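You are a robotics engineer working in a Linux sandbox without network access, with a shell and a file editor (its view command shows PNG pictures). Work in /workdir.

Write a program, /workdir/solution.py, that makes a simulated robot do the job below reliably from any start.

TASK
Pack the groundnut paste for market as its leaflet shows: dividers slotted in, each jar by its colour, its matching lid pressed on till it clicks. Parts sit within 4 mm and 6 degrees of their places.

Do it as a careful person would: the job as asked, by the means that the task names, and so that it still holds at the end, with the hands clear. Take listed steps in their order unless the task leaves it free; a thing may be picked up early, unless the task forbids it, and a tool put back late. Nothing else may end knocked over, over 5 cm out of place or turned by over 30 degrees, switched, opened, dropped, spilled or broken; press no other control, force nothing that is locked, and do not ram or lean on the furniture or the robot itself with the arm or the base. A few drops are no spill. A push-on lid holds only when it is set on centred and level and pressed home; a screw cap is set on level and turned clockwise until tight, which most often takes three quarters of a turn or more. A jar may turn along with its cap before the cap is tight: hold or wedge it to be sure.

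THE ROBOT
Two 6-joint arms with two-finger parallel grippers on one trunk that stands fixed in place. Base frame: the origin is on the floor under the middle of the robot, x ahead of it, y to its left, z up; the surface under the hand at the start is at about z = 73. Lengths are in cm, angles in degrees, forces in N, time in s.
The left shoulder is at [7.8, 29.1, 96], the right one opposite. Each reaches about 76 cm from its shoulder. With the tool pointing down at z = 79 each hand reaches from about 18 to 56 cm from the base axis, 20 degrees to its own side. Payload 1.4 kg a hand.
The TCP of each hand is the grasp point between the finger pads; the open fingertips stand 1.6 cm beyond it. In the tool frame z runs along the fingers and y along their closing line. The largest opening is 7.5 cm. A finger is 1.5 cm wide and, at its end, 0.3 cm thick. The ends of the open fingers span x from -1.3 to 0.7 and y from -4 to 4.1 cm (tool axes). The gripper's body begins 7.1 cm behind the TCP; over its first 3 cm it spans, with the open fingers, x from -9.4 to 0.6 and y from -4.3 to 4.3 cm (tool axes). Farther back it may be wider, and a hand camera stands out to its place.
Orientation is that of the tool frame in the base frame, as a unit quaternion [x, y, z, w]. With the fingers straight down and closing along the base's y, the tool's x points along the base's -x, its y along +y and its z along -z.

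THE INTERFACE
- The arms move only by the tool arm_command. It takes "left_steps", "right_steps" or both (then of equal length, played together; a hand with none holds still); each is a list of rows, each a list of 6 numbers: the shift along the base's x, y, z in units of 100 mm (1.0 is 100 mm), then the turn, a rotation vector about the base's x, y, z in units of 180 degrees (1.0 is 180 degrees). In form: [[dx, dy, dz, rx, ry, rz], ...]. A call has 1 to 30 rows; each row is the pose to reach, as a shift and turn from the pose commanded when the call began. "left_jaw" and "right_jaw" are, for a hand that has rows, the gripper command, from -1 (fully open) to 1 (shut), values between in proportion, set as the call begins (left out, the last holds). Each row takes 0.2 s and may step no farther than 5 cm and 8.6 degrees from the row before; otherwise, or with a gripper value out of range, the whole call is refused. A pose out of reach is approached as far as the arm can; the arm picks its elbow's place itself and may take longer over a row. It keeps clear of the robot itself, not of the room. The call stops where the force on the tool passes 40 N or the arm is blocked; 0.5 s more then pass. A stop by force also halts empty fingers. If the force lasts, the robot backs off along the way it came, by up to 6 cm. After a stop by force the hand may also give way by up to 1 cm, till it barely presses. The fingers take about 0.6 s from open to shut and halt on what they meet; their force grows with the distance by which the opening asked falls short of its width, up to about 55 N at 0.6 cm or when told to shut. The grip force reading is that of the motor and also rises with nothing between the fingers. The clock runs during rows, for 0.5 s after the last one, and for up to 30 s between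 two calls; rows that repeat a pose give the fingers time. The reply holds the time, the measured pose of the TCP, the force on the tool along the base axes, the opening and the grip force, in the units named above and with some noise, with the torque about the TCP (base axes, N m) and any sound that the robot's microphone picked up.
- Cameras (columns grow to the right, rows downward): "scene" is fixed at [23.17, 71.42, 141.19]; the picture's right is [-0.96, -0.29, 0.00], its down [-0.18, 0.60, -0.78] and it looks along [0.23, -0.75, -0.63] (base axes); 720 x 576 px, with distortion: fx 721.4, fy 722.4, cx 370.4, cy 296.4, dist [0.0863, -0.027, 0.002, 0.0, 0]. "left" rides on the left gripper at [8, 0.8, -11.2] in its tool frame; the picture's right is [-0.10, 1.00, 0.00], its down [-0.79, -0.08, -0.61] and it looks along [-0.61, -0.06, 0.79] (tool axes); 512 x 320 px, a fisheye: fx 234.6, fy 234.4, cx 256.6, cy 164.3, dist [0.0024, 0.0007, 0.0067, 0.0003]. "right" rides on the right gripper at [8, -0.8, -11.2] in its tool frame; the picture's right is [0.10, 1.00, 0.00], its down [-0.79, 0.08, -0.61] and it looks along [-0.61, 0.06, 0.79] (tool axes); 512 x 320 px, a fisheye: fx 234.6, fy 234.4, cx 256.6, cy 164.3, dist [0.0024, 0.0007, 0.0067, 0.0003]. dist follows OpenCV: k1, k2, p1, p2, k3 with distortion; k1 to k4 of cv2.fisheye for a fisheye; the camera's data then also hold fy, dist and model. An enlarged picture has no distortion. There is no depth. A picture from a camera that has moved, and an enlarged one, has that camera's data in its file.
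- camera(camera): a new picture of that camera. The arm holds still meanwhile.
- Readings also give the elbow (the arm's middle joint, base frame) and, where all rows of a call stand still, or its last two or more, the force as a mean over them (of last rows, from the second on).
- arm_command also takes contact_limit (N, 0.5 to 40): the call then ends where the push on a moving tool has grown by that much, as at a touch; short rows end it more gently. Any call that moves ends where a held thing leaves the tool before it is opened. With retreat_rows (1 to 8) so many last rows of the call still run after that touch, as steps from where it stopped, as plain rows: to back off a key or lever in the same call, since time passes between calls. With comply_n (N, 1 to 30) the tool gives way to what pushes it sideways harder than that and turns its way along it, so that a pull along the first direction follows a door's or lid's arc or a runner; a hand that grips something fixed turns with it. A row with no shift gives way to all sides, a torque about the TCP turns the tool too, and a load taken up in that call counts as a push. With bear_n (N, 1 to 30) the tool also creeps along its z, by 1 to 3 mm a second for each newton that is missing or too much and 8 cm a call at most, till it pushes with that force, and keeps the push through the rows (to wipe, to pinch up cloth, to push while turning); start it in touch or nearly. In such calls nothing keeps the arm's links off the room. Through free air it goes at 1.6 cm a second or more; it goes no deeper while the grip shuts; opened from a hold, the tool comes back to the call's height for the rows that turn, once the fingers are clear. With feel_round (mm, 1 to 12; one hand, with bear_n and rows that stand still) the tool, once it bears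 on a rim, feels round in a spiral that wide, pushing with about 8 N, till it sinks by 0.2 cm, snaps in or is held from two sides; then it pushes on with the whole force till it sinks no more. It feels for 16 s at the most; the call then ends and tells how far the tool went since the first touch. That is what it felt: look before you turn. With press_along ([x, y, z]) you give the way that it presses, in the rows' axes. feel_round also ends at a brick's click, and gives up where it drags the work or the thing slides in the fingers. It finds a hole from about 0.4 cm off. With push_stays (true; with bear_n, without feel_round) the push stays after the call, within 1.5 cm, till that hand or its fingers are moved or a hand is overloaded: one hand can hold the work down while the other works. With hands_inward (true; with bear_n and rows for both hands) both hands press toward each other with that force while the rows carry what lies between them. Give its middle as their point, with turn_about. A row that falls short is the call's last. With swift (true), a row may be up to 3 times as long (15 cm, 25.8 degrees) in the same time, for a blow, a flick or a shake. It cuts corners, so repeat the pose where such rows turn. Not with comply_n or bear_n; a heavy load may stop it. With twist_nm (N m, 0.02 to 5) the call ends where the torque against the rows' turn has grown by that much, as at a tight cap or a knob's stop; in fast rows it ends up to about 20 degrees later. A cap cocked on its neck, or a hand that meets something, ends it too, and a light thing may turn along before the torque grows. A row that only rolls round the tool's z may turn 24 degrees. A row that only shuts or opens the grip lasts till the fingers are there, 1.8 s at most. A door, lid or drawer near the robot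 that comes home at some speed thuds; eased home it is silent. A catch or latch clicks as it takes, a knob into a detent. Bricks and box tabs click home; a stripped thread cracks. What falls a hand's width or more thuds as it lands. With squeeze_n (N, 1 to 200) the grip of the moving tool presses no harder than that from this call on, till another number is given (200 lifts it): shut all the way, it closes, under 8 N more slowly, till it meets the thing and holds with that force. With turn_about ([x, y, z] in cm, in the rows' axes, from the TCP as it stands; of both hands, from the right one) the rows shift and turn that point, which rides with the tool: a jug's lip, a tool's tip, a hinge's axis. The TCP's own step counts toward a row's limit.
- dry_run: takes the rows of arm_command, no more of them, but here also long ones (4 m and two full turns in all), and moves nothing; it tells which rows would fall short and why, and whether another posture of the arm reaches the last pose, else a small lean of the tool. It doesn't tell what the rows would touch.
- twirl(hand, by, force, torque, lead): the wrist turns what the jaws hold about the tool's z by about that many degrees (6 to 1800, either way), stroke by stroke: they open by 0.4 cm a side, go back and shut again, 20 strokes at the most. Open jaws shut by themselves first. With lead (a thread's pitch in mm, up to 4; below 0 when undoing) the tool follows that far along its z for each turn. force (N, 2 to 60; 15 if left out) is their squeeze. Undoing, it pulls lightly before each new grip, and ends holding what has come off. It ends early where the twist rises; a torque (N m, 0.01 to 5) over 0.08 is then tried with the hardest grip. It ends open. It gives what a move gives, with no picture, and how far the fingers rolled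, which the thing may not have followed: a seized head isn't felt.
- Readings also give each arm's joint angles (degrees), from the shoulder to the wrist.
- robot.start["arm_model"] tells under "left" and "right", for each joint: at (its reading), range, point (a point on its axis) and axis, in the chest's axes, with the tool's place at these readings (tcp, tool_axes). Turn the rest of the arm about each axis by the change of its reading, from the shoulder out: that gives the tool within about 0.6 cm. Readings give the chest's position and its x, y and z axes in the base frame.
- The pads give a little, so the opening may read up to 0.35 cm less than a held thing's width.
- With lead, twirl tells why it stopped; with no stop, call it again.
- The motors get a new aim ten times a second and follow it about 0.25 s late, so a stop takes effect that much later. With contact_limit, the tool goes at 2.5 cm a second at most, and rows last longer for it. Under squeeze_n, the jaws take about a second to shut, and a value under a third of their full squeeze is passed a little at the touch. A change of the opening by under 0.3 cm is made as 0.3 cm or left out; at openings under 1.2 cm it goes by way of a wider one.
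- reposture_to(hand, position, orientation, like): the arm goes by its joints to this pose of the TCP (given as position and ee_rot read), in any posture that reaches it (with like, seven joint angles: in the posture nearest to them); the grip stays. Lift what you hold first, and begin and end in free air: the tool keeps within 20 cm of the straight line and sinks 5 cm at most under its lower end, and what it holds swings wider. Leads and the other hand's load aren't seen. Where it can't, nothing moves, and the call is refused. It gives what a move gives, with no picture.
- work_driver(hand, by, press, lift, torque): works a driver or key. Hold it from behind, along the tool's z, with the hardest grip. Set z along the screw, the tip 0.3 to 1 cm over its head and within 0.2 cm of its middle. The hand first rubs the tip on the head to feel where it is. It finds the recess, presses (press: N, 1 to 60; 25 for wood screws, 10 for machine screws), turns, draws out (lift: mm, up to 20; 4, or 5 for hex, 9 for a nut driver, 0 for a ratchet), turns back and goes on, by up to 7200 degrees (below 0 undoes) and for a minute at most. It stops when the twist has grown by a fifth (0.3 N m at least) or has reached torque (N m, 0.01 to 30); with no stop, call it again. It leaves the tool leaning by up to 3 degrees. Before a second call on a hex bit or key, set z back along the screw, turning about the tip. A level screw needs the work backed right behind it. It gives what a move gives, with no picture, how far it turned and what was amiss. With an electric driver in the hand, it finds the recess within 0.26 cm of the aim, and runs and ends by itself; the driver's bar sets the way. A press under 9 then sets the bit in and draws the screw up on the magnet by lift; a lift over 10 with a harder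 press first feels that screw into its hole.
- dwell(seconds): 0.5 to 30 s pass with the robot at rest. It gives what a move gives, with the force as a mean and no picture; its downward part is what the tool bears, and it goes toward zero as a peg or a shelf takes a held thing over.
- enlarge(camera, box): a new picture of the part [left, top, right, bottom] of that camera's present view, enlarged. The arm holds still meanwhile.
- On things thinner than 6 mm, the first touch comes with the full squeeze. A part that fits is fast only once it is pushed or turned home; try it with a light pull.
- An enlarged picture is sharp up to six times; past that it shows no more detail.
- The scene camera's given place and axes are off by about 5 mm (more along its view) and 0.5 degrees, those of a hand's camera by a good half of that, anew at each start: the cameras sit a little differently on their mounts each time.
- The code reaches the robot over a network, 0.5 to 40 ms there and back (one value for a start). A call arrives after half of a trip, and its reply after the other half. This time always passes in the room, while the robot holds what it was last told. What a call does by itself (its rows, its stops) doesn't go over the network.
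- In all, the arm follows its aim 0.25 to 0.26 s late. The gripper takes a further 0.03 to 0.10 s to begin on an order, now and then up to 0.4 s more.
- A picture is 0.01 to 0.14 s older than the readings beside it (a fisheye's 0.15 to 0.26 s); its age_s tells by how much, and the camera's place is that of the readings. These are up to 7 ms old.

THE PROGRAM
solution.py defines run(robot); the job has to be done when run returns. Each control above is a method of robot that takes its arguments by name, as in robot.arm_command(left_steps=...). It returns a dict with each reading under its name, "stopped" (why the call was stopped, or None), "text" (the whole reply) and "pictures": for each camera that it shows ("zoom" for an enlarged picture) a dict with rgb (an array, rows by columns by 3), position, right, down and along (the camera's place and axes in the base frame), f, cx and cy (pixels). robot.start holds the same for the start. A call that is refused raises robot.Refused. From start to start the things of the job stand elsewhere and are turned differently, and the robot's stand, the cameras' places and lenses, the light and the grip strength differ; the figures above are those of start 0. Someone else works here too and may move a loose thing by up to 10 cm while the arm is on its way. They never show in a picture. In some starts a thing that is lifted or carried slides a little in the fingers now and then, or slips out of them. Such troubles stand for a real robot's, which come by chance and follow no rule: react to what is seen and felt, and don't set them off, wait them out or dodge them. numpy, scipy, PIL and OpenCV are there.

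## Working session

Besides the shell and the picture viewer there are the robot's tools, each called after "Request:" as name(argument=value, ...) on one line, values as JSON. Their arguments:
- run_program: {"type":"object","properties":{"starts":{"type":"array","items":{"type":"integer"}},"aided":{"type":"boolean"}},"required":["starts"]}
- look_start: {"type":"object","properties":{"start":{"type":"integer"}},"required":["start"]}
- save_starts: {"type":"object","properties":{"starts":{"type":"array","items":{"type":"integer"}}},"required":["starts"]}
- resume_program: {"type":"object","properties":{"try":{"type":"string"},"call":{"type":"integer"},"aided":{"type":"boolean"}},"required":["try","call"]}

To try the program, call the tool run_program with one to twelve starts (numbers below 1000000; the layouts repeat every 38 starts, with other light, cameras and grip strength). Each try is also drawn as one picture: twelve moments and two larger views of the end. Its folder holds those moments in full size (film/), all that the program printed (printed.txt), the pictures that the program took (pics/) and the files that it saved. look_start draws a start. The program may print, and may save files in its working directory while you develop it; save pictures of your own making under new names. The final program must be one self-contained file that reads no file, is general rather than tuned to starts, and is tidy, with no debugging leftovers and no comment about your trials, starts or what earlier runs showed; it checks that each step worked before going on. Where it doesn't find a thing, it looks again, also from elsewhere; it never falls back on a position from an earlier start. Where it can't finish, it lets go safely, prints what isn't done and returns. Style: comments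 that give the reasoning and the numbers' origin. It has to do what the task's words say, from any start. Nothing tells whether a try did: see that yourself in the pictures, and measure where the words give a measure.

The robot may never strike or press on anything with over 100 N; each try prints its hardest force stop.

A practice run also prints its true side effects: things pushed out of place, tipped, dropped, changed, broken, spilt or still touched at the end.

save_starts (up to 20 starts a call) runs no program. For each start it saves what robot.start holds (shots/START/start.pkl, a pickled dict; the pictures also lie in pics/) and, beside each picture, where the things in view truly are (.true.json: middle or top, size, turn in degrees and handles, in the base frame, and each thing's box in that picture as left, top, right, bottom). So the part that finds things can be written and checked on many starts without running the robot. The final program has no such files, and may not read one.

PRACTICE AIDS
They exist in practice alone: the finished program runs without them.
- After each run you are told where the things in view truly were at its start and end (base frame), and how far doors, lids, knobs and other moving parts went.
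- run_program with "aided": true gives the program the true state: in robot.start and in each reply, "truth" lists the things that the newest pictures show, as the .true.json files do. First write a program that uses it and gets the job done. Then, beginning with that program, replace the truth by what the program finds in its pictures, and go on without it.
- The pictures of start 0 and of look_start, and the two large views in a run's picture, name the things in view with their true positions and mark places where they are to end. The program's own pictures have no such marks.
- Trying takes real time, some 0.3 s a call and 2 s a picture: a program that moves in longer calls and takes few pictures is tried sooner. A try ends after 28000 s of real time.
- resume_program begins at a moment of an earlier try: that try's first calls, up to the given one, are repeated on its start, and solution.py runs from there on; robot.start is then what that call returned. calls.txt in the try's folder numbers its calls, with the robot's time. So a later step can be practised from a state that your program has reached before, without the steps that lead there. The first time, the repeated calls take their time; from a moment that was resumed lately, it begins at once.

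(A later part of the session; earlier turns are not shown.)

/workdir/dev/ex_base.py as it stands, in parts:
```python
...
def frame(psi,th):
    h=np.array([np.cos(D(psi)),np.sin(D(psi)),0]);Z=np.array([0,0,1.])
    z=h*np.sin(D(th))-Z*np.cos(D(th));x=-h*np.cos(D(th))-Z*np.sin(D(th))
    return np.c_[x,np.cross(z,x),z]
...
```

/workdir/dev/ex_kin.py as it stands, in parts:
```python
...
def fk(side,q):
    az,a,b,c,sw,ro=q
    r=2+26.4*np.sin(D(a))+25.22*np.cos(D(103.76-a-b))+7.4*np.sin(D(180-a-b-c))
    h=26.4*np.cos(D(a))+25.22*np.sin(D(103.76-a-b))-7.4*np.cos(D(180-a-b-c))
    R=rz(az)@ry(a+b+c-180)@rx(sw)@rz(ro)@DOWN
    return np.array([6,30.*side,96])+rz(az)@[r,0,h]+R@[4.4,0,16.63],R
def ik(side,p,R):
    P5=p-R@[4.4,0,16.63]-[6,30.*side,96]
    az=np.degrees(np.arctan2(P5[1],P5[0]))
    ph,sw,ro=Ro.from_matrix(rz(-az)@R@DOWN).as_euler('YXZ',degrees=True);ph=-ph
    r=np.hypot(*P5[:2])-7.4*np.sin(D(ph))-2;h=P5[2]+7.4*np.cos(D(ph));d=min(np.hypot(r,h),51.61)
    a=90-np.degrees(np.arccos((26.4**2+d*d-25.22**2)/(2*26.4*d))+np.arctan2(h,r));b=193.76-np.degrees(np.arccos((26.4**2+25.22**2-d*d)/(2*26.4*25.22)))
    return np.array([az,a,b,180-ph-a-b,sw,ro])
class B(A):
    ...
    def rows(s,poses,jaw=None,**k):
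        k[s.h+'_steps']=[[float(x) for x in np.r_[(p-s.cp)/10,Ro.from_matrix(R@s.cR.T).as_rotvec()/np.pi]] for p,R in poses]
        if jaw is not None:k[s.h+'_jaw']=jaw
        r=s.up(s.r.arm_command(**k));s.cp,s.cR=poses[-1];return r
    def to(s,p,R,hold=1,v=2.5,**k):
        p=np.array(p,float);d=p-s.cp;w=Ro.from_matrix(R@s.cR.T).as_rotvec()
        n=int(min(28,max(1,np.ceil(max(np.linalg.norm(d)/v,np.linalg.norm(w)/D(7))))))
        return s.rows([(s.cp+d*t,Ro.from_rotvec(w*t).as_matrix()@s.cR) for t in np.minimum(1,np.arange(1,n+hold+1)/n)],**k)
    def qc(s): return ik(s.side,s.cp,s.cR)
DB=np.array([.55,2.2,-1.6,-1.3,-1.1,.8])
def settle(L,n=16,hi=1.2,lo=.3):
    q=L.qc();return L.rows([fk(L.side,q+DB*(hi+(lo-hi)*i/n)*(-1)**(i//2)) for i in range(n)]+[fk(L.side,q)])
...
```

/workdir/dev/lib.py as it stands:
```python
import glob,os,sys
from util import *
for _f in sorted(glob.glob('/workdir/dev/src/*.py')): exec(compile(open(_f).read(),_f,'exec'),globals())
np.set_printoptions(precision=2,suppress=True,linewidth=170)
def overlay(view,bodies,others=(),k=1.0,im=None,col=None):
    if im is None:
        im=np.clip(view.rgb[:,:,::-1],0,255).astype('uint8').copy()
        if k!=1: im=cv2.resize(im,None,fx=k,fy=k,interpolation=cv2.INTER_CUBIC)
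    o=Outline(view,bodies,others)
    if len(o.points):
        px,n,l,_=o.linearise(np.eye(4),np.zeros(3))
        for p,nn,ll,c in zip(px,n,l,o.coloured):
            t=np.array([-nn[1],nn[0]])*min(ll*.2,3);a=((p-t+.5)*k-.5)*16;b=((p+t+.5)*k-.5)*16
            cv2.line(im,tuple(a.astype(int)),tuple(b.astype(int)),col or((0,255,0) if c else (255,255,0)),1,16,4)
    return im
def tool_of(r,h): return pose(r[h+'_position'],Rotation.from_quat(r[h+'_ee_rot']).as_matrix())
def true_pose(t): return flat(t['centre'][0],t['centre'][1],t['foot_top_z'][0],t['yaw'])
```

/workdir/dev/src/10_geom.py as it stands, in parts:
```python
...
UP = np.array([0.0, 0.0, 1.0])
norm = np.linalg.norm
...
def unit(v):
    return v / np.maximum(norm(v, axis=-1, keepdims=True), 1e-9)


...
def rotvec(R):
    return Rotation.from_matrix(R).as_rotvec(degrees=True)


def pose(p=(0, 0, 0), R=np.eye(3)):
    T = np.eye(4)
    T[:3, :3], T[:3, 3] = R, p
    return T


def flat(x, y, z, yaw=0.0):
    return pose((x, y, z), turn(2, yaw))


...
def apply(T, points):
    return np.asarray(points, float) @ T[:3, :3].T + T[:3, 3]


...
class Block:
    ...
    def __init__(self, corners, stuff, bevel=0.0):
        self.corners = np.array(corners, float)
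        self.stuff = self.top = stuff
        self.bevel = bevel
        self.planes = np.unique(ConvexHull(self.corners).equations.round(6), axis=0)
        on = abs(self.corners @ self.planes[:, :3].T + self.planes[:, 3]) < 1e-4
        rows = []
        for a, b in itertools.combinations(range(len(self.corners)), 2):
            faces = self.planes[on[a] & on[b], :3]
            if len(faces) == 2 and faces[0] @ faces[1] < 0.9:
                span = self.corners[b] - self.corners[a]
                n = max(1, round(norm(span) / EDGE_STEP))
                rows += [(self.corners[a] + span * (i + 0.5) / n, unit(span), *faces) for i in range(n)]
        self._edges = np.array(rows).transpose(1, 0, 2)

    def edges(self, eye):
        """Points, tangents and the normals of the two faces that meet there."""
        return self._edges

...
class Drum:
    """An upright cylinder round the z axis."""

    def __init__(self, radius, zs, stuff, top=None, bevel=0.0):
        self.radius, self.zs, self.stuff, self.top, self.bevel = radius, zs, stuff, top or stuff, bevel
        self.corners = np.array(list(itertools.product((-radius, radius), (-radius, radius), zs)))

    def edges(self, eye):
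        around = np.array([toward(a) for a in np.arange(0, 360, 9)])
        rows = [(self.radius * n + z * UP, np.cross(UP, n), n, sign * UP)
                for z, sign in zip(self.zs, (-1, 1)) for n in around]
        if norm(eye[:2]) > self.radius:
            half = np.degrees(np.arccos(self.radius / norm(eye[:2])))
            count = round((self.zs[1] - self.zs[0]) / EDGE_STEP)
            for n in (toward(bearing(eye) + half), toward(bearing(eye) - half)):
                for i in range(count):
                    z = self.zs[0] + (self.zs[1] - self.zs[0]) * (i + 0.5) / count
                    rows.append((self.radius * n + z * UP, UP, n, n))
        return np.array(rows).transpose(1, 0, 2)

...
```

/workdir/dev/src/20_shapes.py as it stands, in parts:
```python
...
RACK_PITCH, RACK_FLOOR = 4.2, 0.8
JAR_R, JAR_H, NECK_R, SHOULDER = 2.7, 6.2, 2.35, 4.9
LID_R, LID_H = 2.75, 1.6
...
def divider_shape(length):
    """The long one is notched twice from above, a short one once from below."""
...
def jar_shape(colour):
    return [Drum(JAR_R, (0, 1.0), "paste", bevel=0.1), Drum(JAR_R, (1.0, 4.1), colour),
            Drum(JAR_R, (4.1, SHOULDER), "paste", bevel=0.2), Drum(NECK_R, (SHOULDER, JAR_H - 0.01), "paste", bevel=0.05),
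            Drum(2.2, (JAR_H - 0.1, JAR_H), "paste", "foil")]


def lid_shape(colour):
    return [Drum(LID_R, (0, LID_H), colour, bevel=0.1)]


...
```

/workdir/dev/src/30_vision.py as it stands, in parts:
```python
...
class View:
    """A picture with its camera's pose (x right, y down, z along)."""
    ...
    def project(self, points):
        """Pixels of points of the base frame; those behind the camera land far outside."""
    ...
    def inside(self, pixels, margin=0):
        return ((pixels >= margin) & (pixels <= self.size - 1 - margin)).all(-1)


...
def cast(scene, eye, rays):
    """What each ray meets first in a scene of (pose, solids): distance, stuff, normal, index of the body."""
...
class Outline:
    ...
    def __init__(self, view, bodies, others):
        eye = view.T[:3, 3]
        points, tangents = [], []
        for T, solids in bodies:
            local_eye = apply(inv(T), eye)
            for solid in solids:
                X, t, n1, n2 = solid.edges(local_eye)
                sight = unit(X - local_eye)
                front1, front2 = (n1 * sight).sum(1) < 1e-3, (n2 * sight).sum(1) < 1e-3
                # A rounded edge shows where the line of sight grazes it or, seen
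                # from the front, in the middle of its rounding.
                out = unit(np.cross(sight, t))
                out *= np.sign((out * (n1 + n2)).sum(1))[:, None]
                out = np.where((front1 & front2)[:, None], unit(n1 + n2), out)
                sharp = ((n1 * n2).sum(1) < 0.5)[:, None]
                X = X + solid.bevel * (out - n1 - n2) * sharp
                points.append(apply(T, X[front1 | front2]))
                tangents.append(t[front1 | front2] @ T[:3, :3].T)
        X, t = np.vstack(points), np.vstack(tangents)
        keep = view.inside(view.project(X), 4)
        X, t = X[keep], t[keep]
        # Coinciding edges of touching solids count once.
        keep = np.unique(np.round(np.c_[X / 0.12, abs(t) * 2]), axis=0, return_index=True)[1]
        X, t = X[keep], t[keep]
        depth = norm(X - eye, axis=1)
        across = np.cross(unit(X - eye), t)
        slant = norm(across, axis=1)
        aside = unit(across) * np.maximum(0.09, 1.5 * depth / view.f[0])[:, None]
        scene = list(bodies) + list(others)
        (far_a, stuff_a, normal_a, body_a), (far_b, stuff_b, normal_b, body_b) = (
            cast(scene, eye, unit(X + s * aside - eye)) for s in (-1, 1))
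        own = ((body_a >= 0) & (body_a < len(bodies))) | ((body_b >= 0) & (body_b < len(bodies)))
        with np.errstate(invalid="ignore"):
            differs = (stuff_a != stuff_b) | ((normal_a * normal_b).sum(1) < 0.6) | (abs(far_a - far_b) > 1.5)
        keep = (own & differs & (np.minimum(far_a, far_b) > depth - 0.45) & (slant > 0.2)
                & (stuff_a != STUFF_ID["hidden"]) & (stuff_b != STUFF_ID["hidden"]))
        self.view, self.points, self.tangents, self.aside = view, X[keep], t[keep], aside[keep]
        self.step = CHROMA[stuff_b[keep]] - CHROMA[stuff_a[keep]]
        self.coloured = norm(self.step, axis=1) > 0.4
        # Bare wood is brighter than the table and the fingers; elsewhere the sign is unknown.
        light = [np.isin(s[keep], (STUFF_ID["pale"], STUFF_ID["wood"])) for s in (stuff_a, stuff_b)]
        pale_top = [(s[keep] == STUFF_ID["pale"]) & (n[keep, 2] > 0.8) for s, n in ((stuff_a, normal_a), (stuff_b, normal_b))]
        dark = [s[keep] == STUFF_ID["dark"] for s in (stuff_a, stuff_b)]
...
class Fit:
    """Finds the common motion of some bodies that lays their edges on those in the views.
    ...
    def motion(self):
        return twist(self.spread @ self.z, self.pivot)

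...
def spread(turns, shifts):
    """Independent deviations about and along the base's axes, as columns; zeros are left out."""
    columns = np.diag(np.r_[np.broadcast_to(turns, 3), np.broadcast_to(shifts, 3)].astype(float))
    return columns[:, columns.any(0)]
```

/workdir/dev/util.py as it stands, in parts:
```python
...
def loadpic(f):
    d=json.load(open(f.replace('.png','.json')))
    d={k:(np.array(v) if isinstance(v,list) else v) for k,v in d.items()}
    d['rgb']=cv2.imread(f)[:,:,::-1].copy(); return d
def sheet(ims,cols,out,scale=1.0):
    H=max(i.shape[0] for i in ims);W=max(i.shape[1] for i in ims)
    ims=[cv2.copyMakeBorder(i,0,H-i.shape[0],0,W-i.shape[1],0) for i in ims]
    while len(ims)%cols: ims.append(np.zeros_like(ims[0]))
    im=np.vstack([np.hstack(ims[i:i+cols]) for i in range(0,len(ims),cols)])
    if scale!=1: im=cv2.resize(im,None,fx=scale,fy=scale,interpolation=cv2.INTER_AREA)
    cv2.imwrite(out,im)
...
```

View /workdir/dev/v/a.png

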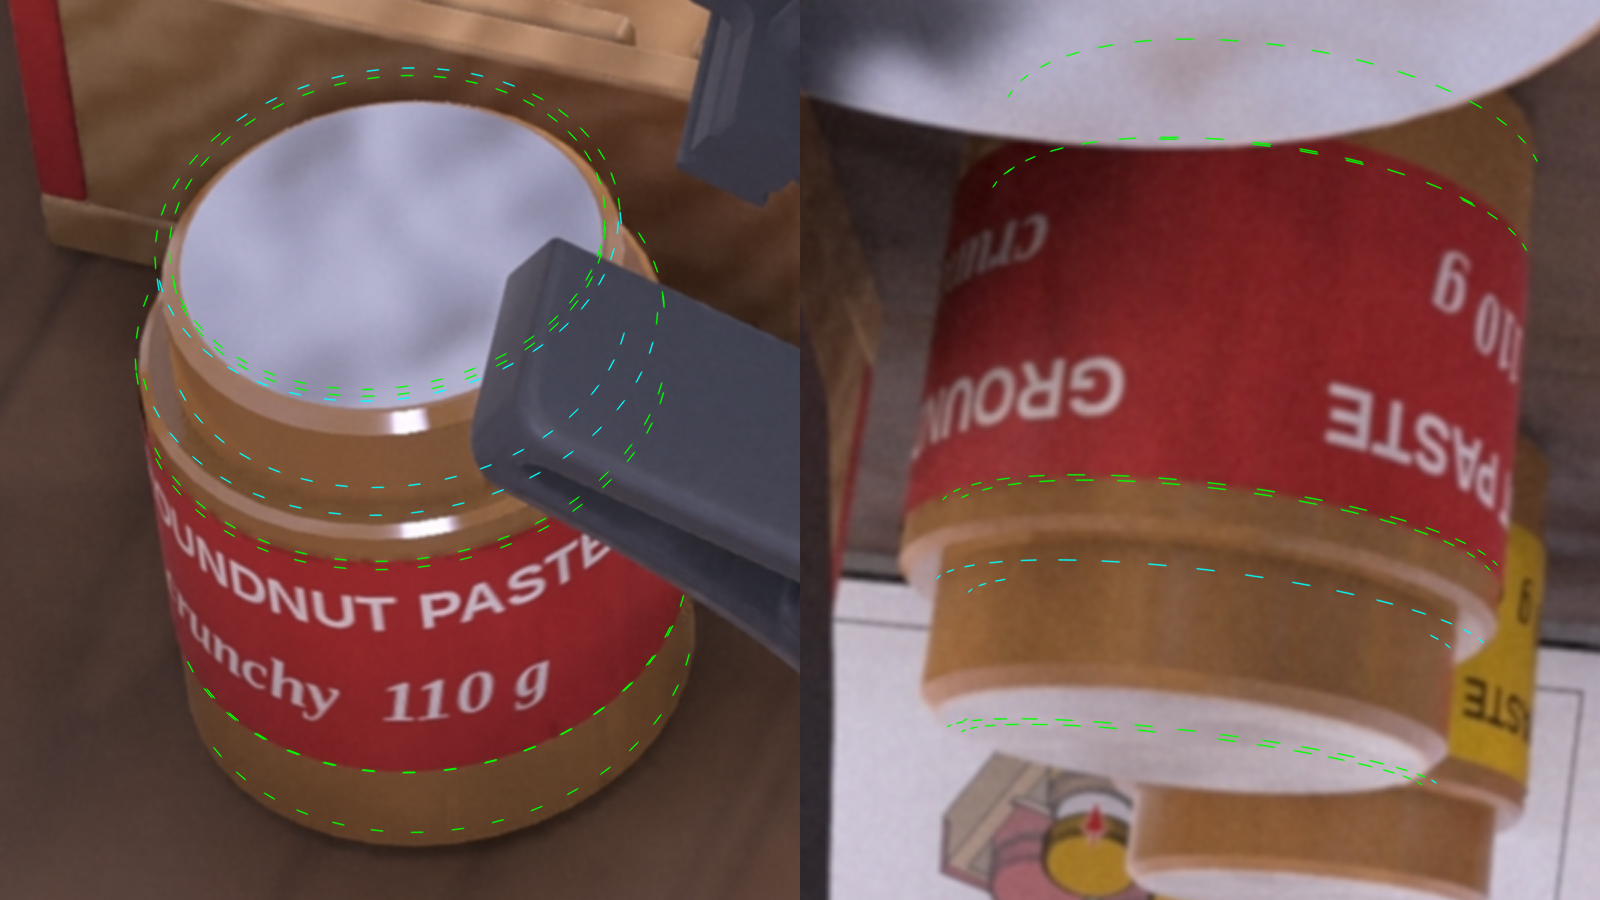

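```bash
cd /workdir/dev; python3 - <<'EOF'
import re
s=open('src/30_vision.py').read()
s=s.replace('''        points, tangents = [], []
        for T, solids in bodies:''','''        points, tangents, outward = [], [], []
        for T, solids in bodies:''')
s=s.replace('''                tangents.append(t[front1 | front2] @ T[:3, :3].T)
        X, t = np.vstack(points), np.vstack(tangents)
        keep = view.inside(view.project(X), 4)
        X, t = X[keep], t[keep]
        # Coinciding edges of touching solids count once.
        keep = np.unique(np.round(np.c_[X / 0.12, abs(t) * 2]), axis=0, return_index=True)[1]
        X, t = X[keep], t[keep]
''','''                tangents.append(t[front1 | front2] @ T[:3, :3].T)
                outward.append(apply(T, corner[front1 | front2]))
        X, t, corner = np.vstack(points), np.vstack(tangents), np.vstack(outward)
        scene = list(bodies) + list(others)
        keep = np.flatnonzero(view.inside(view.project(X), 4))
        keep = keep[cast(scene, eye, unit(corner[keep] - eye))[0] > norm(corner[keep] - eye, axis=1) - 0.2]
        # Coinciding edges of touching solids count once.
        keep = keep[np.unique(np.round(np.c_[X[keep] / 0.12, abs(t[keep]) * 2]), axis=0, return_index=True)[1]]
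        X, t = X[keep], t[keep]
''')
s=s.replace('''                X = X + solid.bevel * (out - n1 - n2) * sharp
''','''                X, corner = X + solid.bevel * (out - n1 - n2) * sharp, X + 0.02 * (n1 + n2)
''')
s=s.replace('''        scene = list(bodies) + list(others)
        (far_a''','''        (far_a''')
s=s.replace("depth - 0.45) & (slant","depth - 2.0) & (slant")
open('src/30_vision.py','w').write(s)
s=open('src/20_shapes.py').read()
s=s.replace('''    return [Drum(JAR_R, (0, 1.0), "paste", bevel=0.1), Drum(JAR_R, (1.0, 4.1), colour),
            Drum(JAR_R, (4.1, SHOULDER), "paste", bevel=0.2), Drum(NECK_R, (SHOULDER, JAR_H - 0.01), "paste", bevel=0.05),
            Drum(2.2, (JAR_H - 0.1, JAR_H), "paste", "foil")]''','''    return [Drum(JAR_R, (0, LABEL[0]), "paste", bevel=(0.15, 0)), Drum(JAR_R, LABEL, colour),
            Drum(JAR_R, (LABEL[1], SHOULDER), "paste", bevel=(0, 0.2)),
            Drum(NECK_R, (SHOULDER, JAR_H - 0.01), "paste", bevel=(0, 0.2)),
            Drum(FOIL_R, (JAR_H - 0.01, JAR_H), "paste", "foil")]''')
s=s.replace("JAR_R, JAR_H, NECK_R, SHOULDER = 2.7, 6.2, 2.35, 4.9","JAR_R, JAR_H, NECK_R, FOIL_R, SHOULDER, LABEL = 2.7, 6.2, 2.35, 2.15, 4.95, (1.3, 4.45)")
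s=s.replace("Drum(LID_R, (0, LID_H), colour, bevel=0.1)","Drum(LID_R, (0, LID_H), colour, bevel=(0.05, 0.1))")
open('src/20_shapes.py','w').write(s)
s=open('src/10_geom.py').read()
s=s.replace('''    def __init__(self, radius, zs, stuff, top=None, bevel=0.0):''','''    def __init__(self, radius, zs, stuff, top=None, bevel=(0.0, 0.0)):''')
s=s.replace('''rows = [(self.radius * n + z * UP, np.cross(UP, n), n, sign * UP)
                for z, sign in zip(self.zs, (-1, 1)) for n in around]''','''rows = [(self.radius * n + z * UP, np.cross(UP, n), n, sign * UP, np.full(3, bevel))
                for z, sign, bevel in zip(self.zs, (-1, 1), self.bevel) for n in around]''')
s=s.replace("rows.append((self.radius * n + z * UP, UP, n, n))","rows.append((self.radius * n + z * UP, UP, n, n, np.zeros(3)))")
s=s.replace("unit(span), *faces) for i in range(n)]","unit(span), *faces, np.full(3, bevel))\n                         for i in range(n)]")
s=s.replace("        self.bevel = bevel\n        self.planes","        self.planes")
s=s.replace('"""Points, tangents and the normals of the two faces that meet there."""','"""Points, tangents, the normals of the two faces that meet there, and the rounding."""')
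open('src/10_geom.py','w').write(s)
s=open('src/30_vision.py').read()
s=s.replace("X, t, n1, n2 = solid.edges(local_eye)","X, t, n1, n2, bevel = solid.edges(local_eye)")
s=s.replace('''                sharp = ((n1 * n2).sum(1) < 0.5)[:, None]
''','').replace("X + solid.bevel * (out - n1 - n2) * sharp,","X + bevel * (out - n1 - n2),")
open('src/30_vision.py','w').write(s)
EOF
cat > t4.py <<'EOF'
from lib import *
d='/workdir/runs/009_start0/pics/'
ims=[]
v=View(loadpic(d+'023_zoom.png'))
J=flat(51.9+.4,17.4+.5,73)
for i in range(3):
  f=Fit([v],[(J,jar_shape('red'))],[],J[:3,3],spread(0.5,[1,1,0.5]));print(f.score,f.motion[:3,3],v.f);J=f.motion@J
ims.append(overlay(v,[(J,jar_shape('red'))],k=2)[100:1000,300:1100])
v=View(loadpic(d+'022_zoom.png'));J=flat(51.9,17.4,73)
oc=[(flat(37.3,16.7,73.3),jar_shape('yellow'))]
for i in range(3):
  f=Fit([v],[(J,jar_shape('red'))],[],J[:3,3],spread(3,1));print(f.score,f.spread@f.z,v.f);J=f.motion@J
ims.append(overlay(v,[(J,jar_shape('red'))],k=3)[450:1350,150:950])
sheet(ims,2,'v/a.png')
EOF
python3 t4.py
```

```text
0.40683583848624816 [ 0.26 -0.51 -0.74] [4205.6 4205.6]
0.405394940657943 [-0.    0.04 -0.03] [4205.6 4205.6]
0.4093363063171354 [ 0.05 -0.05 -0.01] [4205.6 4205.6]
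0.47015058337997423 [ 2.59  1.65  0.   -0.74 -0.14  0.26] [795.2 795.2]
0.4719909099964697 [ 0.02  0.02 -0.   -0.01  0.    0.  ] [795.2 795.2]
0.46825020707855053 [ 0.  0. -0.  0.  0. -0.] [795.2 795.2]
```

View /workdir/dev/v/a.png

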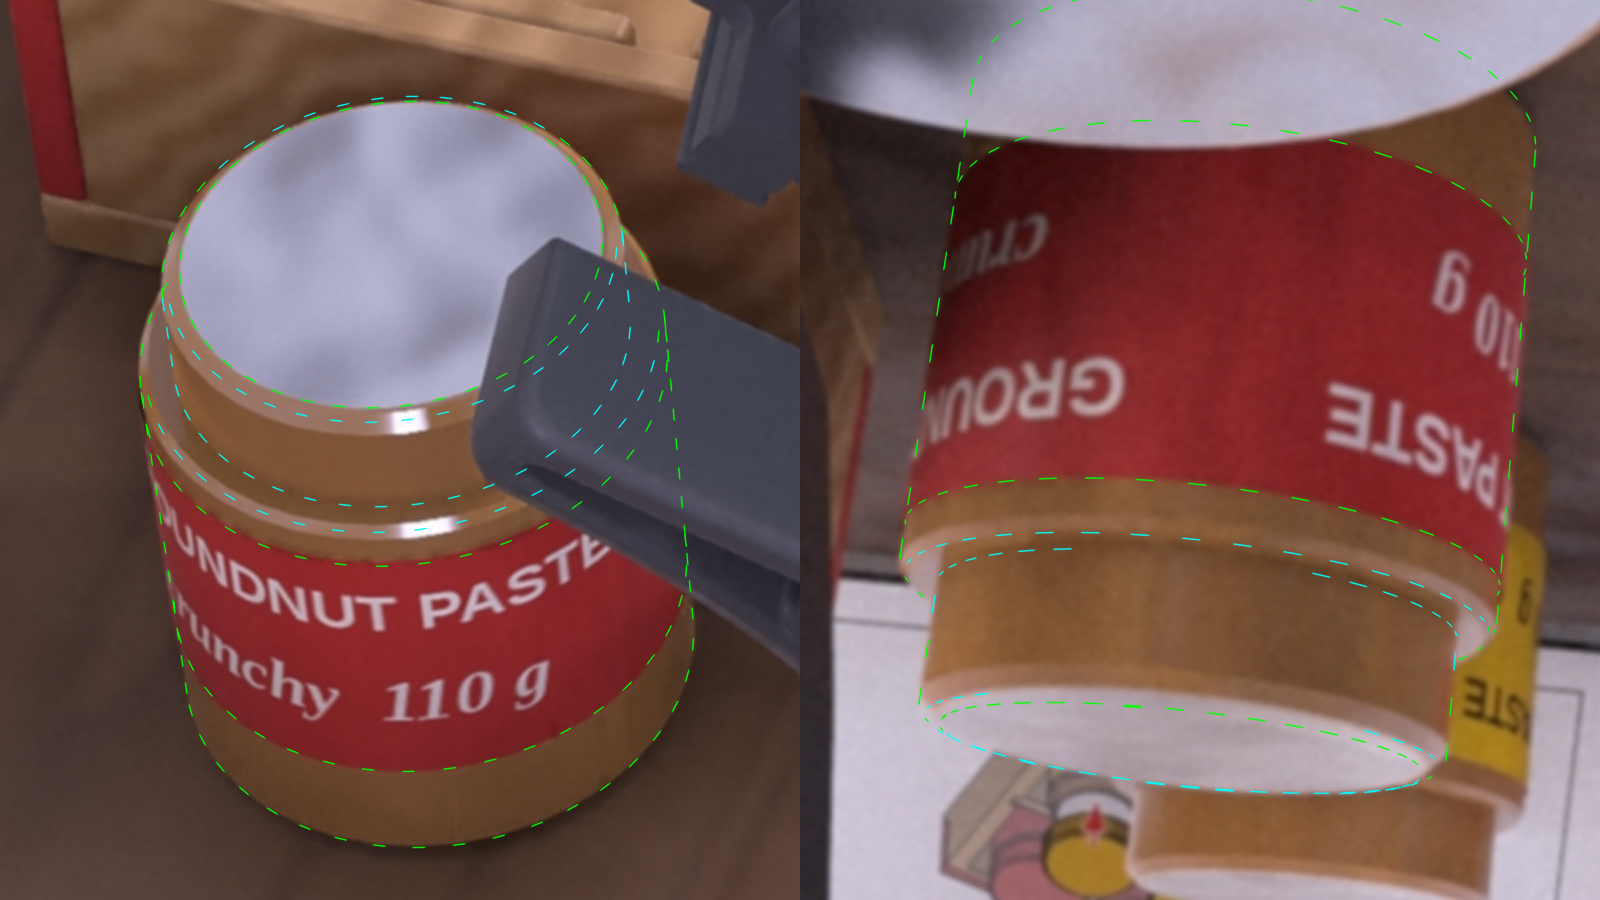

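```bash
cd /workdir/dev; cat > t5.py <<'EOF'
from lib import *
d='/workdir/runs/009_start0/pics/'
ims=[]
v=View(loadpic(d+'024_zoom.png'))
R0=flat(33,1.35,73,-72)
def bodies(R): return [(R@pose((0,RACK_PITCH*k,RACK_FLOOR)),divider_shape(LONG if k==1 else SHORT)) for k in (-1,0,1)]
for i in range(3):
  f=Fit([v],bodies(R0),[],R0[:3,3],spread([.3,.3,2],[1,1,0.3]));print(f.score,f.spread@f.z,v.f);R0=f.motion@R0
rk=[(R0,[box((-5,5),(-5.5,5.5),(0,.8),'wood')])]
im=overlay(v,bodies(R0),k=2);im=overlay(v,rk,bodies(R0),k=2,im=im,col=(255,0,255))
ims.append(im[100:1158,350:1250])
v=View(loadpic(d+'015_zoom.png'));L=[(flat(46.6,-25.4,73),lid_shape('red')),(flat(61.2,-25.3,73),lid_shape('yellow'))]
im=None
for l in L:
  for i in range(2):
    f=Fit([v],[l],[],l[0][:3,3],spread(2,1));print(f.score,f.spread@f.z,v.f);l=(f.motion@l[0],l[1])
  im=overlay(v,[l],k=2,im=im)
ims.append(im[:,100:900])
sheet(ims,2,'v/a.png')
log,fl,st=pickle.load(open('/workdir/runs/011_start34/log.pkl','rb'))
ims=[]
for h,r in fl:
    if h=='scene':continue
    v=View(r['pictures']['zoom']);tool=tool_of(r,h);op=r[h+'_opening']
    b=[(tool@pose((0,s*op/2,0)),FINGERS[s]) for s in (-1,1)]
    f=Fit([v],b,[(tool,PALM_MASK)],v.T[:3,3],spread(.25,.25))
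    print(h,op,round(f.score,2),f.count,(inv(tool)@f.motion@tool)[:3,3],rotvec((inv(tool)@f.motion@tool)[:3,:3]))
    ims.append(overlay(v,[(f.motion@T,s) for T,s in b],[(tool,PALM_MASK)]))
sheet(ims[:8],4,'v/b.png')
EOF
python3 t5.py
```

```text
0.628043524647736 [ 0.03 -0.11  0.36  0.4   0.08 -0.57] [3225.5 3225.5]
0.6264083694120679 [-0.01 -0.   -0.01  0.   -0.03 -0.03] [3225.5 3225.5]
0.6210117879082181 [-0. -0. -0.  0.  0.  0.] [3225.5 3225.5]
0.8093607600193106 [-0.76  0.11 -0.    0.22 -0.34 -0.26] [899.1 899.1]
0.8119158040329755 [-0.01 -0.32  0.   -0.02 -0.    0.01] [899.1 899.1]
0.7211716775659734 [-0.59  0.46 -0.    0.4  -0.06 -0.27] [899.1 899.1]
0.721403685591018 [-0.06  0.02  0.    0.   -0.   -0.  ] [899.1 899.1]
left 7.5 0.54 57 [ 0.04  0.07 -0.23] [ 0.03 -0.13 -0.03]
left 7.5 0.44 29 [-0.01  0.07 -0.21] [ 0.01 -0.03 -0.02]
left 3.8 0.52 60 [ 0.01  0.06 -0.16] [ 0.01 -0.09 -0.  ]
left 3.8 0.43 44 [-0.    0.07 -0.18] [ 0.04 -0.1  -0.03]
left 1.5 0.67 65 [-0.    0.07 -0.11] [ 0.06 -0.07  0.04]
left 1.5 0.52 51 [ 0.03  0.08 -0.2 ] [ 0.08 -0.14  0.05]
left 0.0 0.88 32 [-0.18  0.06 -0.08] [-0.01 -0.07 -0.01]
left 0.0 0.47 17 [-0.2   0.07 -0.08] [-0.09 -0.11  0.01]
right 7.5 0.58 62 [-0.21  0.33 -0.12] [-0.05 -0.15 -0.07]
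right 7.5 0.41 29 [-0.26  0.34 -0.11] [-0.09 -0.08 -0.05]
right 3.8 0.57 64 [-0.18  0.33 -0.13] [-0.   -0.11 -0.07]
right 3.8 0.4 40 [-0.24  0.35 -0.08] [-0.07 -0.13 -0.03]
right 1.5 0.67 63 [-0.2   0.32 -0.11] [-0.1  -0.08 -0.1 ]
right 1.5 0.43 38 [-0.23  0.35 -0.08] [-0.05 -0.13 -0.08]
right 0.0 0.8 28 [-0.29  0.36 -0.2 ] [-0.06 -0.08 -0.04]
right 0.0 0.45 15 [-0.3   0.37 -0.22] [-0.06 -0.1  -0.05]
```

View /workdir/dev/v/a.png

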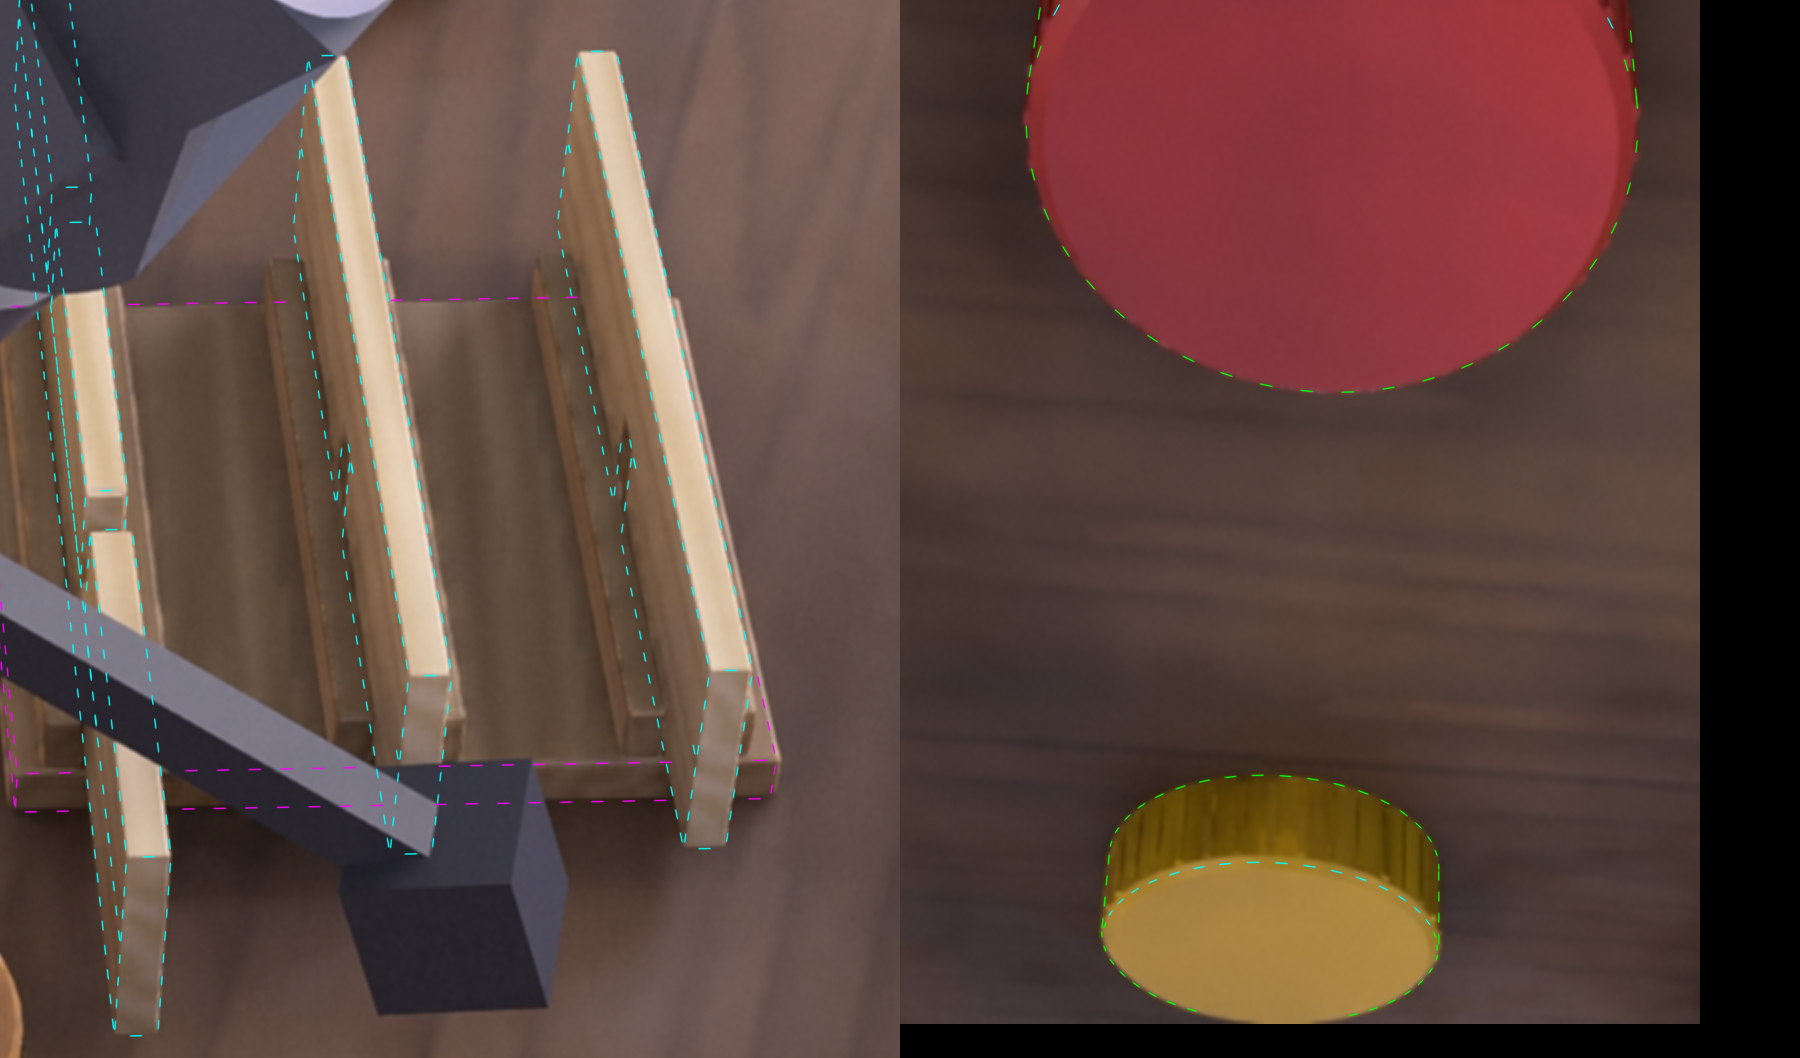

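View /workdir/dev/v/b.png

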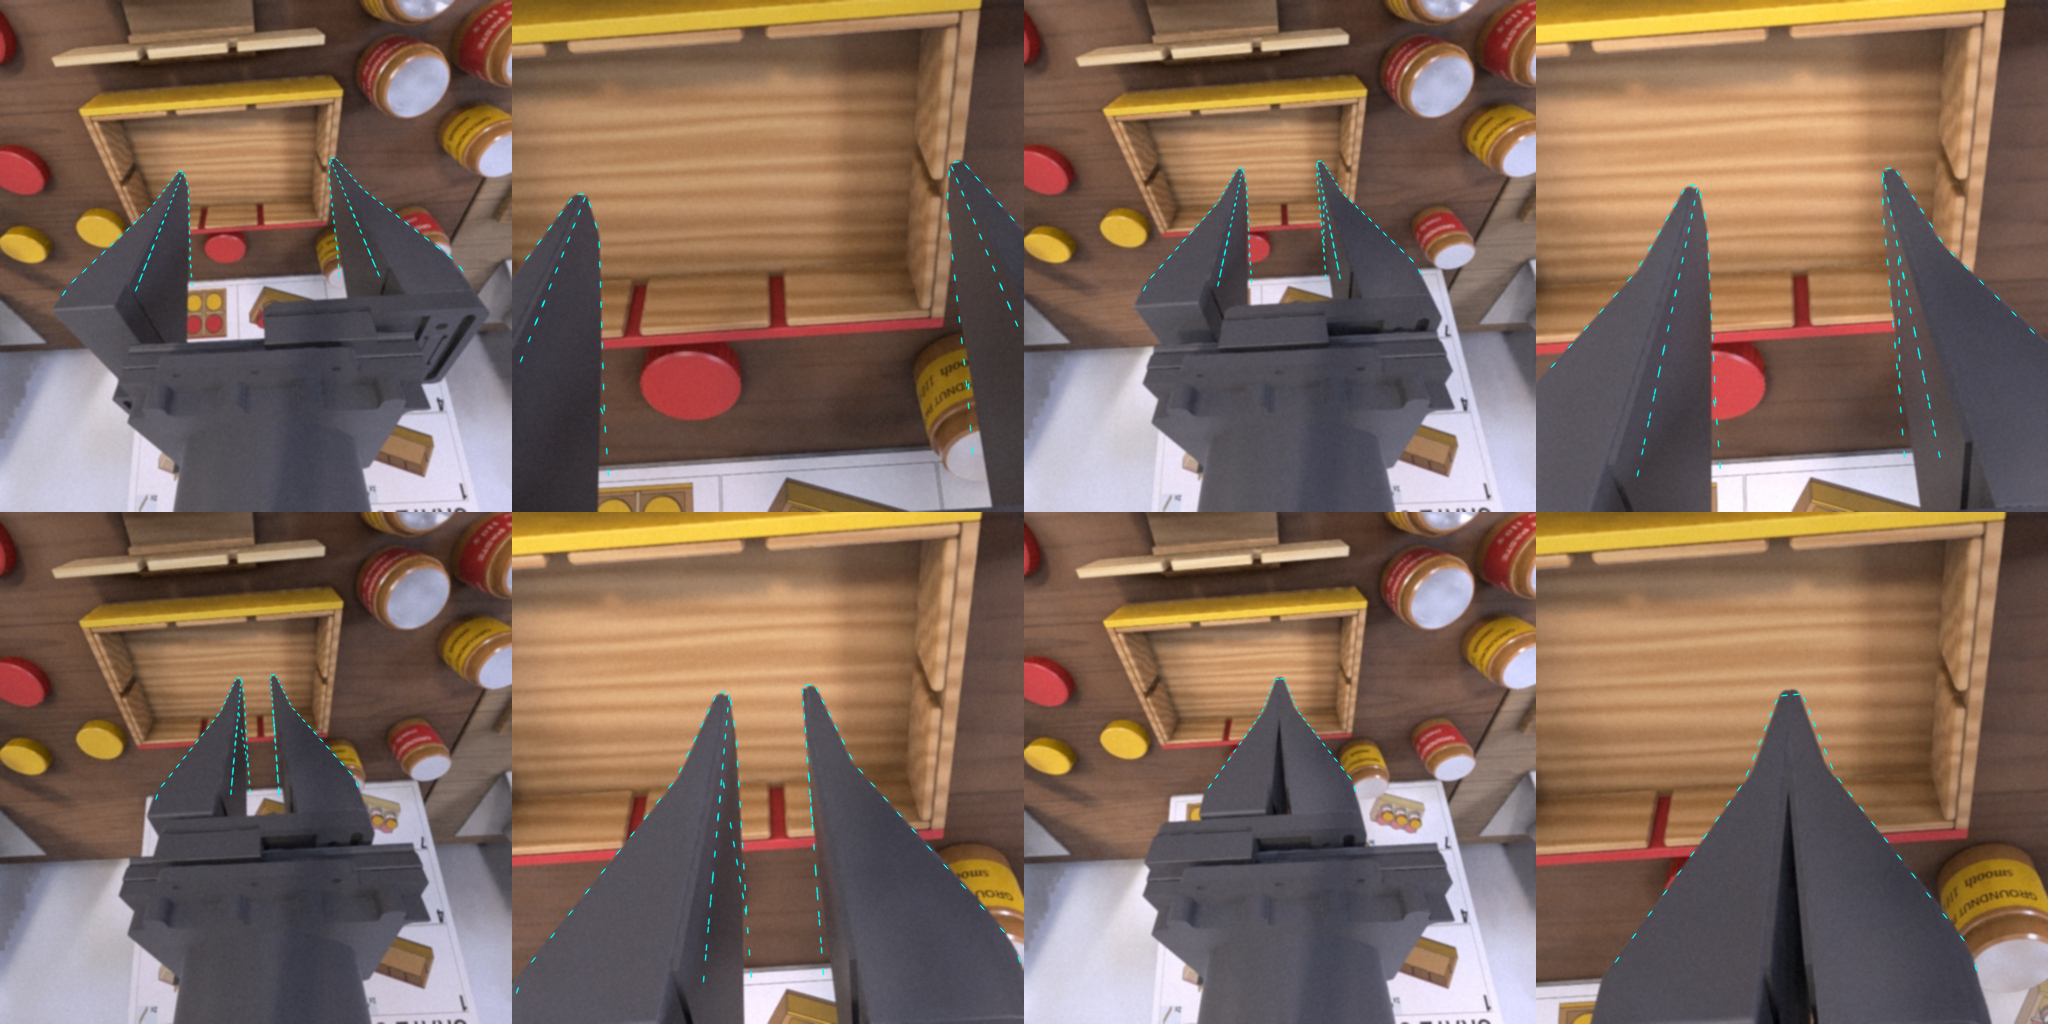

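```bash
cd /workdir/dev; cat e3.py | head -40; for r in 006_start3 007_start3 008_start3; do echo == $r; wc -l ../runs/$r/printed.txt; head -40 ../runs/$r/printed.txt | cut -c1-170; done
```

```text
def run(robot):
    L=B(robot,'left');R=B(robot,'right')
    R.to([28,-35,97],frame(0,0))
    rng=np.random.default_rng(0)
    L.to([52,5,88],frame(-30,25))
    qb=L.qc()
    a1=np.array([.45,1.7,-1.7,-1.2,-.9,.75]);a2=np.array([.55,2.2,-1.6,-1.3,-1.1,.8]);a3=np.array([.55,2.,-1.6,1.3,-1.1,.8])
    for name,DB,amp,lo,n,half in [('a1 1.5x16',a1,1.5,0,16,1),('a1 1.5x28',a1,1.5,0,28,1),('a2 1.5x12',a2,1.5,0,12,1),('a2 1.5-.5x12',a2,1.5,.5,12,1),('a2 1.2-.6x8',a2,1.2,.6,8,1),('a2 1.2-.4x16h2',a2,1.2,.4,16,2),('a2 1.3-.5x24',a2,1.3,.5,24,1),('a2 1.1-.3x28h2',a2,1.1,.3,28,2)]:
        E=[];P=[]
        for k in range(8):
            q=qb+rng.uniform(-3,3,6)
            L.to(*fk(1,q))
            qs=[q+DB*(amp+(lo-amp)*i/n)*(-1)**(i//half) for i in range(n)]+[q]
            try: L.rows([fk(1,x) for x in qs])
            except robot.Refused: print('refused');continue
            E.append(L.q-q);P.append(L.p-L.cp)
        if E:print(name,'mean',np.mean(E,0),'sd',np.std(E,0),'pos',np.mean(P,0),'sd',np.std(P,0))
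== 006_start3
18 ../runs/006_start3/printed.txt
none mean [-0.07 -0.01  0.18  0.11  0.11 -0.21] sd [0.23 1.06 0.91 0.56 0.5  0.52] pos mean [-0.1   0.01 -0.13] sd [0.49 0.36 1.07]
Traceback (most recent call last):
  File "solution.py", line 74, in run
    L.rows([fk(1,x) for x in qs])
    ~~~~~~^^^^^^^^^^^^^^^^^^^^^^^
  File "solution.py", line 53, in rows
    r=s.up(s.r.arm_command(**k));s.cp,s.cR=poses[-1];return r
           ~~~~~~~~~~~~~~~^^^^^
Refused: row 2 steps farther than a row can; nothing moved
== 007_start3
19 ../runs/007_start3/printed.txt
none mean [-0.11 -0.14  0.04  0.22  0.11 -0.2 ] sd [0.2  1.04 0.82 0.49 0.53 0.53] pos mean [-0.08 -0.01  0.04] sd [0.46 0.34 1.07]
1.5x8 mean [-0.01  0.37  0.15 -0.13 -0.1  -0.04] sd [0.11 0.5  0.36 0.17 0.23 0.13] pos mean [-0.06 -0.   -0.39] sd [0.08 0.11 0.37]
Traceback (most recent call last):
  File "solution.py", line 74, in run
    L.rows([fk(1,x) for x in qs])
    ~~~~~~^^^^^^^^^^^^^^^^^^^^^^^
  File "solution.py", line 53, in rows
    r=s.up(s.r.arm_command(**k));s.cp,s.cR=poses[-1];return r
           ~~~~~~~~~~~~~~~^^^^^
Refused: row 2 steps farther than a row can; nothing moved
== 008_start3
8 ../runs/008_start3/printed.txt
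a1 1.5x16 mean [-0.01  0.25  0.28 -0.05 -0.05 -0.1 ] sd [0.1  0.27 0.16 0.14 0.17 0.13] pos [-0.12  0.06 -0.38] sd [0.07 0.1  0.27]
a1 1.5x28 mean [ 0.04  0.22  0.07 -0.01 -0.11 -0.07] sd [0.09 0.29 0.2  0.16 0.17 0.11] pos [-0.03  0.02 -0.21] sd [0.1  0.08 0.31]
a2 1.5x12 mean [ 0.02  0.69  0.04  0.02 -0.07 -0.  ] sd [0.08 0.25 0.33 0.16 0.16 0.1 ] pos [-0.1   0.05 -0.62] sd [0.1  0.06 0.19]
a2 1.5-.5x12 mean [ 0.03  0.55  0.22 -0.05  0.02 -0.07] sd [0.06 0.33 0.24 0.15 0.06 0.08] pos [-0.11  0.11 -0.58] sd [0.11 0.06 0.21]
a2 1.2-.6x8 mean [ 0.    0.4   0.36 -0.06  0.08 -0.11] sd [0.1  0.4  0.4  0.2  0.19 0.16] pos [-0.14  0.13 -0.54] sd [0.1  0.16 0.36]
a2 1.2-.4x16h2 mean [-0.02  0.19  0.35  0.01  0.02 -0.1 ] sd [0.04 0.17 0.21 0.2  0.05 0.05] pos [-0.18  0.09 -0.36] sd [0.1  0.07 0.17]
a2 1.3-.5x24 mean [ 0.01  0.37  0.25 -0.05  0.04 -0.09] sd [0.06 0.27 0.28 0.15 0.11 0.1 ] pos [-0.12  0.08 -0.48] sd [0.1  0.07 0.24]
a2 1.1-.3x28h2 mean [-0.02  0.11  0.35 -0.02  0.06 -0.07] sd [0.06 0.19 0.16 0.1  0.09 0.03] pos [-0.15  0.09 -0.26] sd [0.05 0.07 0.19]
```

```bash
cd /workdir/dev; cat > e6.py <<'EOF'
def run(robot):
    L=B(robot,'left');R=B(robot,'right')
    R.to([28,-35,97],frame(0,0))
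    L.to([52,5,88],frame(-30,25));settle(L)
    qb=L.qc();log={}
    rd=lambda:ik(1,L.p,L.R)-qb
    # slow ramp, all joints
    out=[]
    for t in np.r_[np.arange(0,2.01,.05),np.arange(2,-1.51,-.05)]:
        L.rows([fk(1,qb+DB*t)]);out.append((DB*t,rd(),L.F))
    log['ramp']=out
    settle(L)
    # pulses of growing height, back to the joint's reading in between
    out=[]
    for sgn in(1,-1):
      for t in np.arange(.5,1.41,.05):
        q=rd();L.rows([fk(1,qb+q+sgn*DB*t),fk(1,qb+q)]);out.append((sgn*DB*t,rd()-q,L.F))
    log['pulse']=out
    pickle.dump(log,open('log.pkl','wb'))
EOF
cat ex_base.py ex_kin.py e6.py > ../solution.py
```

```text
(no output)
```

Request:
run_program(starts=[3,0], aided=true)

```text
start 3: the program ran to its end; ended at 128 s after 154 calls; force stops 0; side effects: none; picture: runs/012_start3/film.png
truly, at the start (base frame, cm): market crate middle [48.6, 1.6, 75.3], turned -93.0 degrees; long divider middle [31.2, 0.1, 75.6], turned -58.0 degrees; short divider middle [24.1, -4.2, 75.6], turned -58.0 degrees; short divider middle [27.7, -2.0, 75.6], turned -58.0 degrees; smooth paste jar middle [62.5, 20.9, 76.1], turned 156.0 degrees; smooth paste jar middle [44.5, 26.9, 76.1], turned -85.0 degrees; smooth paste jar middle [30.3, 20.0, 76.1], turned -36.0 degrees; crunchy paste jar middle [53.5, 26.9, 76.1], turned -110.0 degrees; crunchy paste jar middle [48.4, 18.4, 76.1], turned 114.0 degrees; crunchy paste jar middle [36.6, 28.5, 76.1], turned -174.0 degrees; jar lid middle [55.2, -29.3, 73.8], turned 49.0 degrees; jar lid middle [44.3, -14.3, 73.8], turned 5.0 degrees; jar lid middle [32.5, -27.5, 73.8], turned -172.0 degrees; jar lid middle [53.1, -16.4, 73.8], turned 11.0 degrees; jar lid middle [45.0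, -26.7, 73.8], turned -15.0 degrees; jar lid middle [31.6, -15.8, 73.8], turned 16.0 degrees
truly, at the end (base frame, cm): market crate middle [48.6, 1.6, 75.3], turned -93.0 degrees; long divider middle [31.2, 0.1, 75.6], turned -58.0 degrees; short divider middle [24.1, -4.2, 75.6], turned -58.0 degrees; short divider middle [27.7, -2.0, 75.6], turned -58.0 degrees; smooth paste jar middle [62.5, 20.9, 76.1], turned 156.0 degrees; smooth paste jar middle [44.5, 26.9, 76.1], turned -85.0 degrees; smooth paste jar middle [30.3, 20.0, 76.1], turned -36.0 degrees; crunchy paste jar middle [53.5, 26.9, 76.1], turned -110.0 degrees; crunchy paste jar middle [48.4, 18.4, 76.1], turned 114.0 degrees; crunchy paste jar middle [36.6, 28.5, 76.1], turned -174.0 degrees; jar lid middle [55.2, -29.3, 73.8], turned 49.0 degrees; jar lid middle [44.3, -14.3, 73.8], turned 5.0 degrees; jar lid middle [32.5, -27.5, 73.8], turned -172.0 degrees; jar lid middle [53.1, -16.4, 73.8], turned 11.0 degrees; jar lid middle [45.0, -26.7, 73.8], turned -15.0 degrees; jar lid middle [31.6, -15.8, 73.8], turned 16.0 degrees

start 0: the program ran to its end; ended at 131 s after 154 calls; force stops 0; side effects: none; picture: runs/012_start0/film.png
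truly, at the start (base frame, cm): market crate middle [51.3, 2.2, 75.3], turned -89.0 degrees; long divider middle [37.0, 2.7, 75.6], turned -72.0 degrees; short divider middle [29.0, 0.0, 75.6], turned -72.0 degrees; short divider middle [33.0, 1.4, 75.6], turned -72.0 degrees; smooth paste jar middle [61.7, 19.0, 76.1], turned -107.0 degrees; smooth paste jar middle [51.1, 30.3, 76.1], turned 172.0 degrees; smooth paste jar middle [37.3, 16.7, 76.1], turned -86.0 degrees; crunchy paste jar middle [63.3, 27.7, 76.1], turned 46.0 degrees; crunchy paste jar middle [51.9, 17.4, 76.1], turned -91.0 degrees; crunchy paste jar middle [39.0, 26.3, 76.1], turned -55.0 degrees; jar lid middle [61.2, -25.3, 73.8], turned 93.0 degrees; jar lid middle [53.5, -14.3, 73.8], turned -56.0 degrees; jar lid middle [38.3, -29.6, 73.8], turned -174.0 degrees; jar lid middle [63.3, -14.6, 73.8], turned 36.0 degrees; jar lid middle [46.6, -25.4, 73.8], turned 96.0 degrees; jar lid middle [36.2, -14.7, 73.8], turned -122.0 degrees
truly, at the end (base frame, cm): market crate middle [51.3, 2.2, 75.3], turned -89.0 degrees; long divider middle [37.0, 2.7, 75.6], turned -72.0 degrees; short divider middle [29.0, 0.0, 75.6], turned -72.0 degrees; short divider middle [33.0, 1.4, 75.6], turned -72.0 degrees; smooth paste jar middle [61.7, 19.0, 76.1], turned -107.0 degrees; smooth paste jar middle [51.1, 30.3, 76.1], turned 172.0 degrees; smooth paste jar middle [37.3, 16.7, 76.1], turned -86.0 degrees; crunchy paste jar middle [63.3, 27.7, 76.1], turned 46.0 degrees; crunchy paste jar middle [51.9, 17.4, 76.1], turned -91.0 degrees; crunchy paste jar middle [39.0, 26.3, 76.1], turned -55.0 degrees; jar lid middle [61.2, -25.3, 73.8], turned 93.0 degrees; jar lid middle [53.5, -14.3, 73.8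], turned -56.0 degrees; jar lid middle [38.3, -29.6, 73.8], turned -174.0 degrees; jar lid middle [63.3, -14.6, 73.8], turned 36.0 degrees; jar lid middle [46.6, -25.4, 73.8], turned 96.0 degrees; jar lid middle [36.2, -14.7, 73.8], turned -122.0 degrees
```

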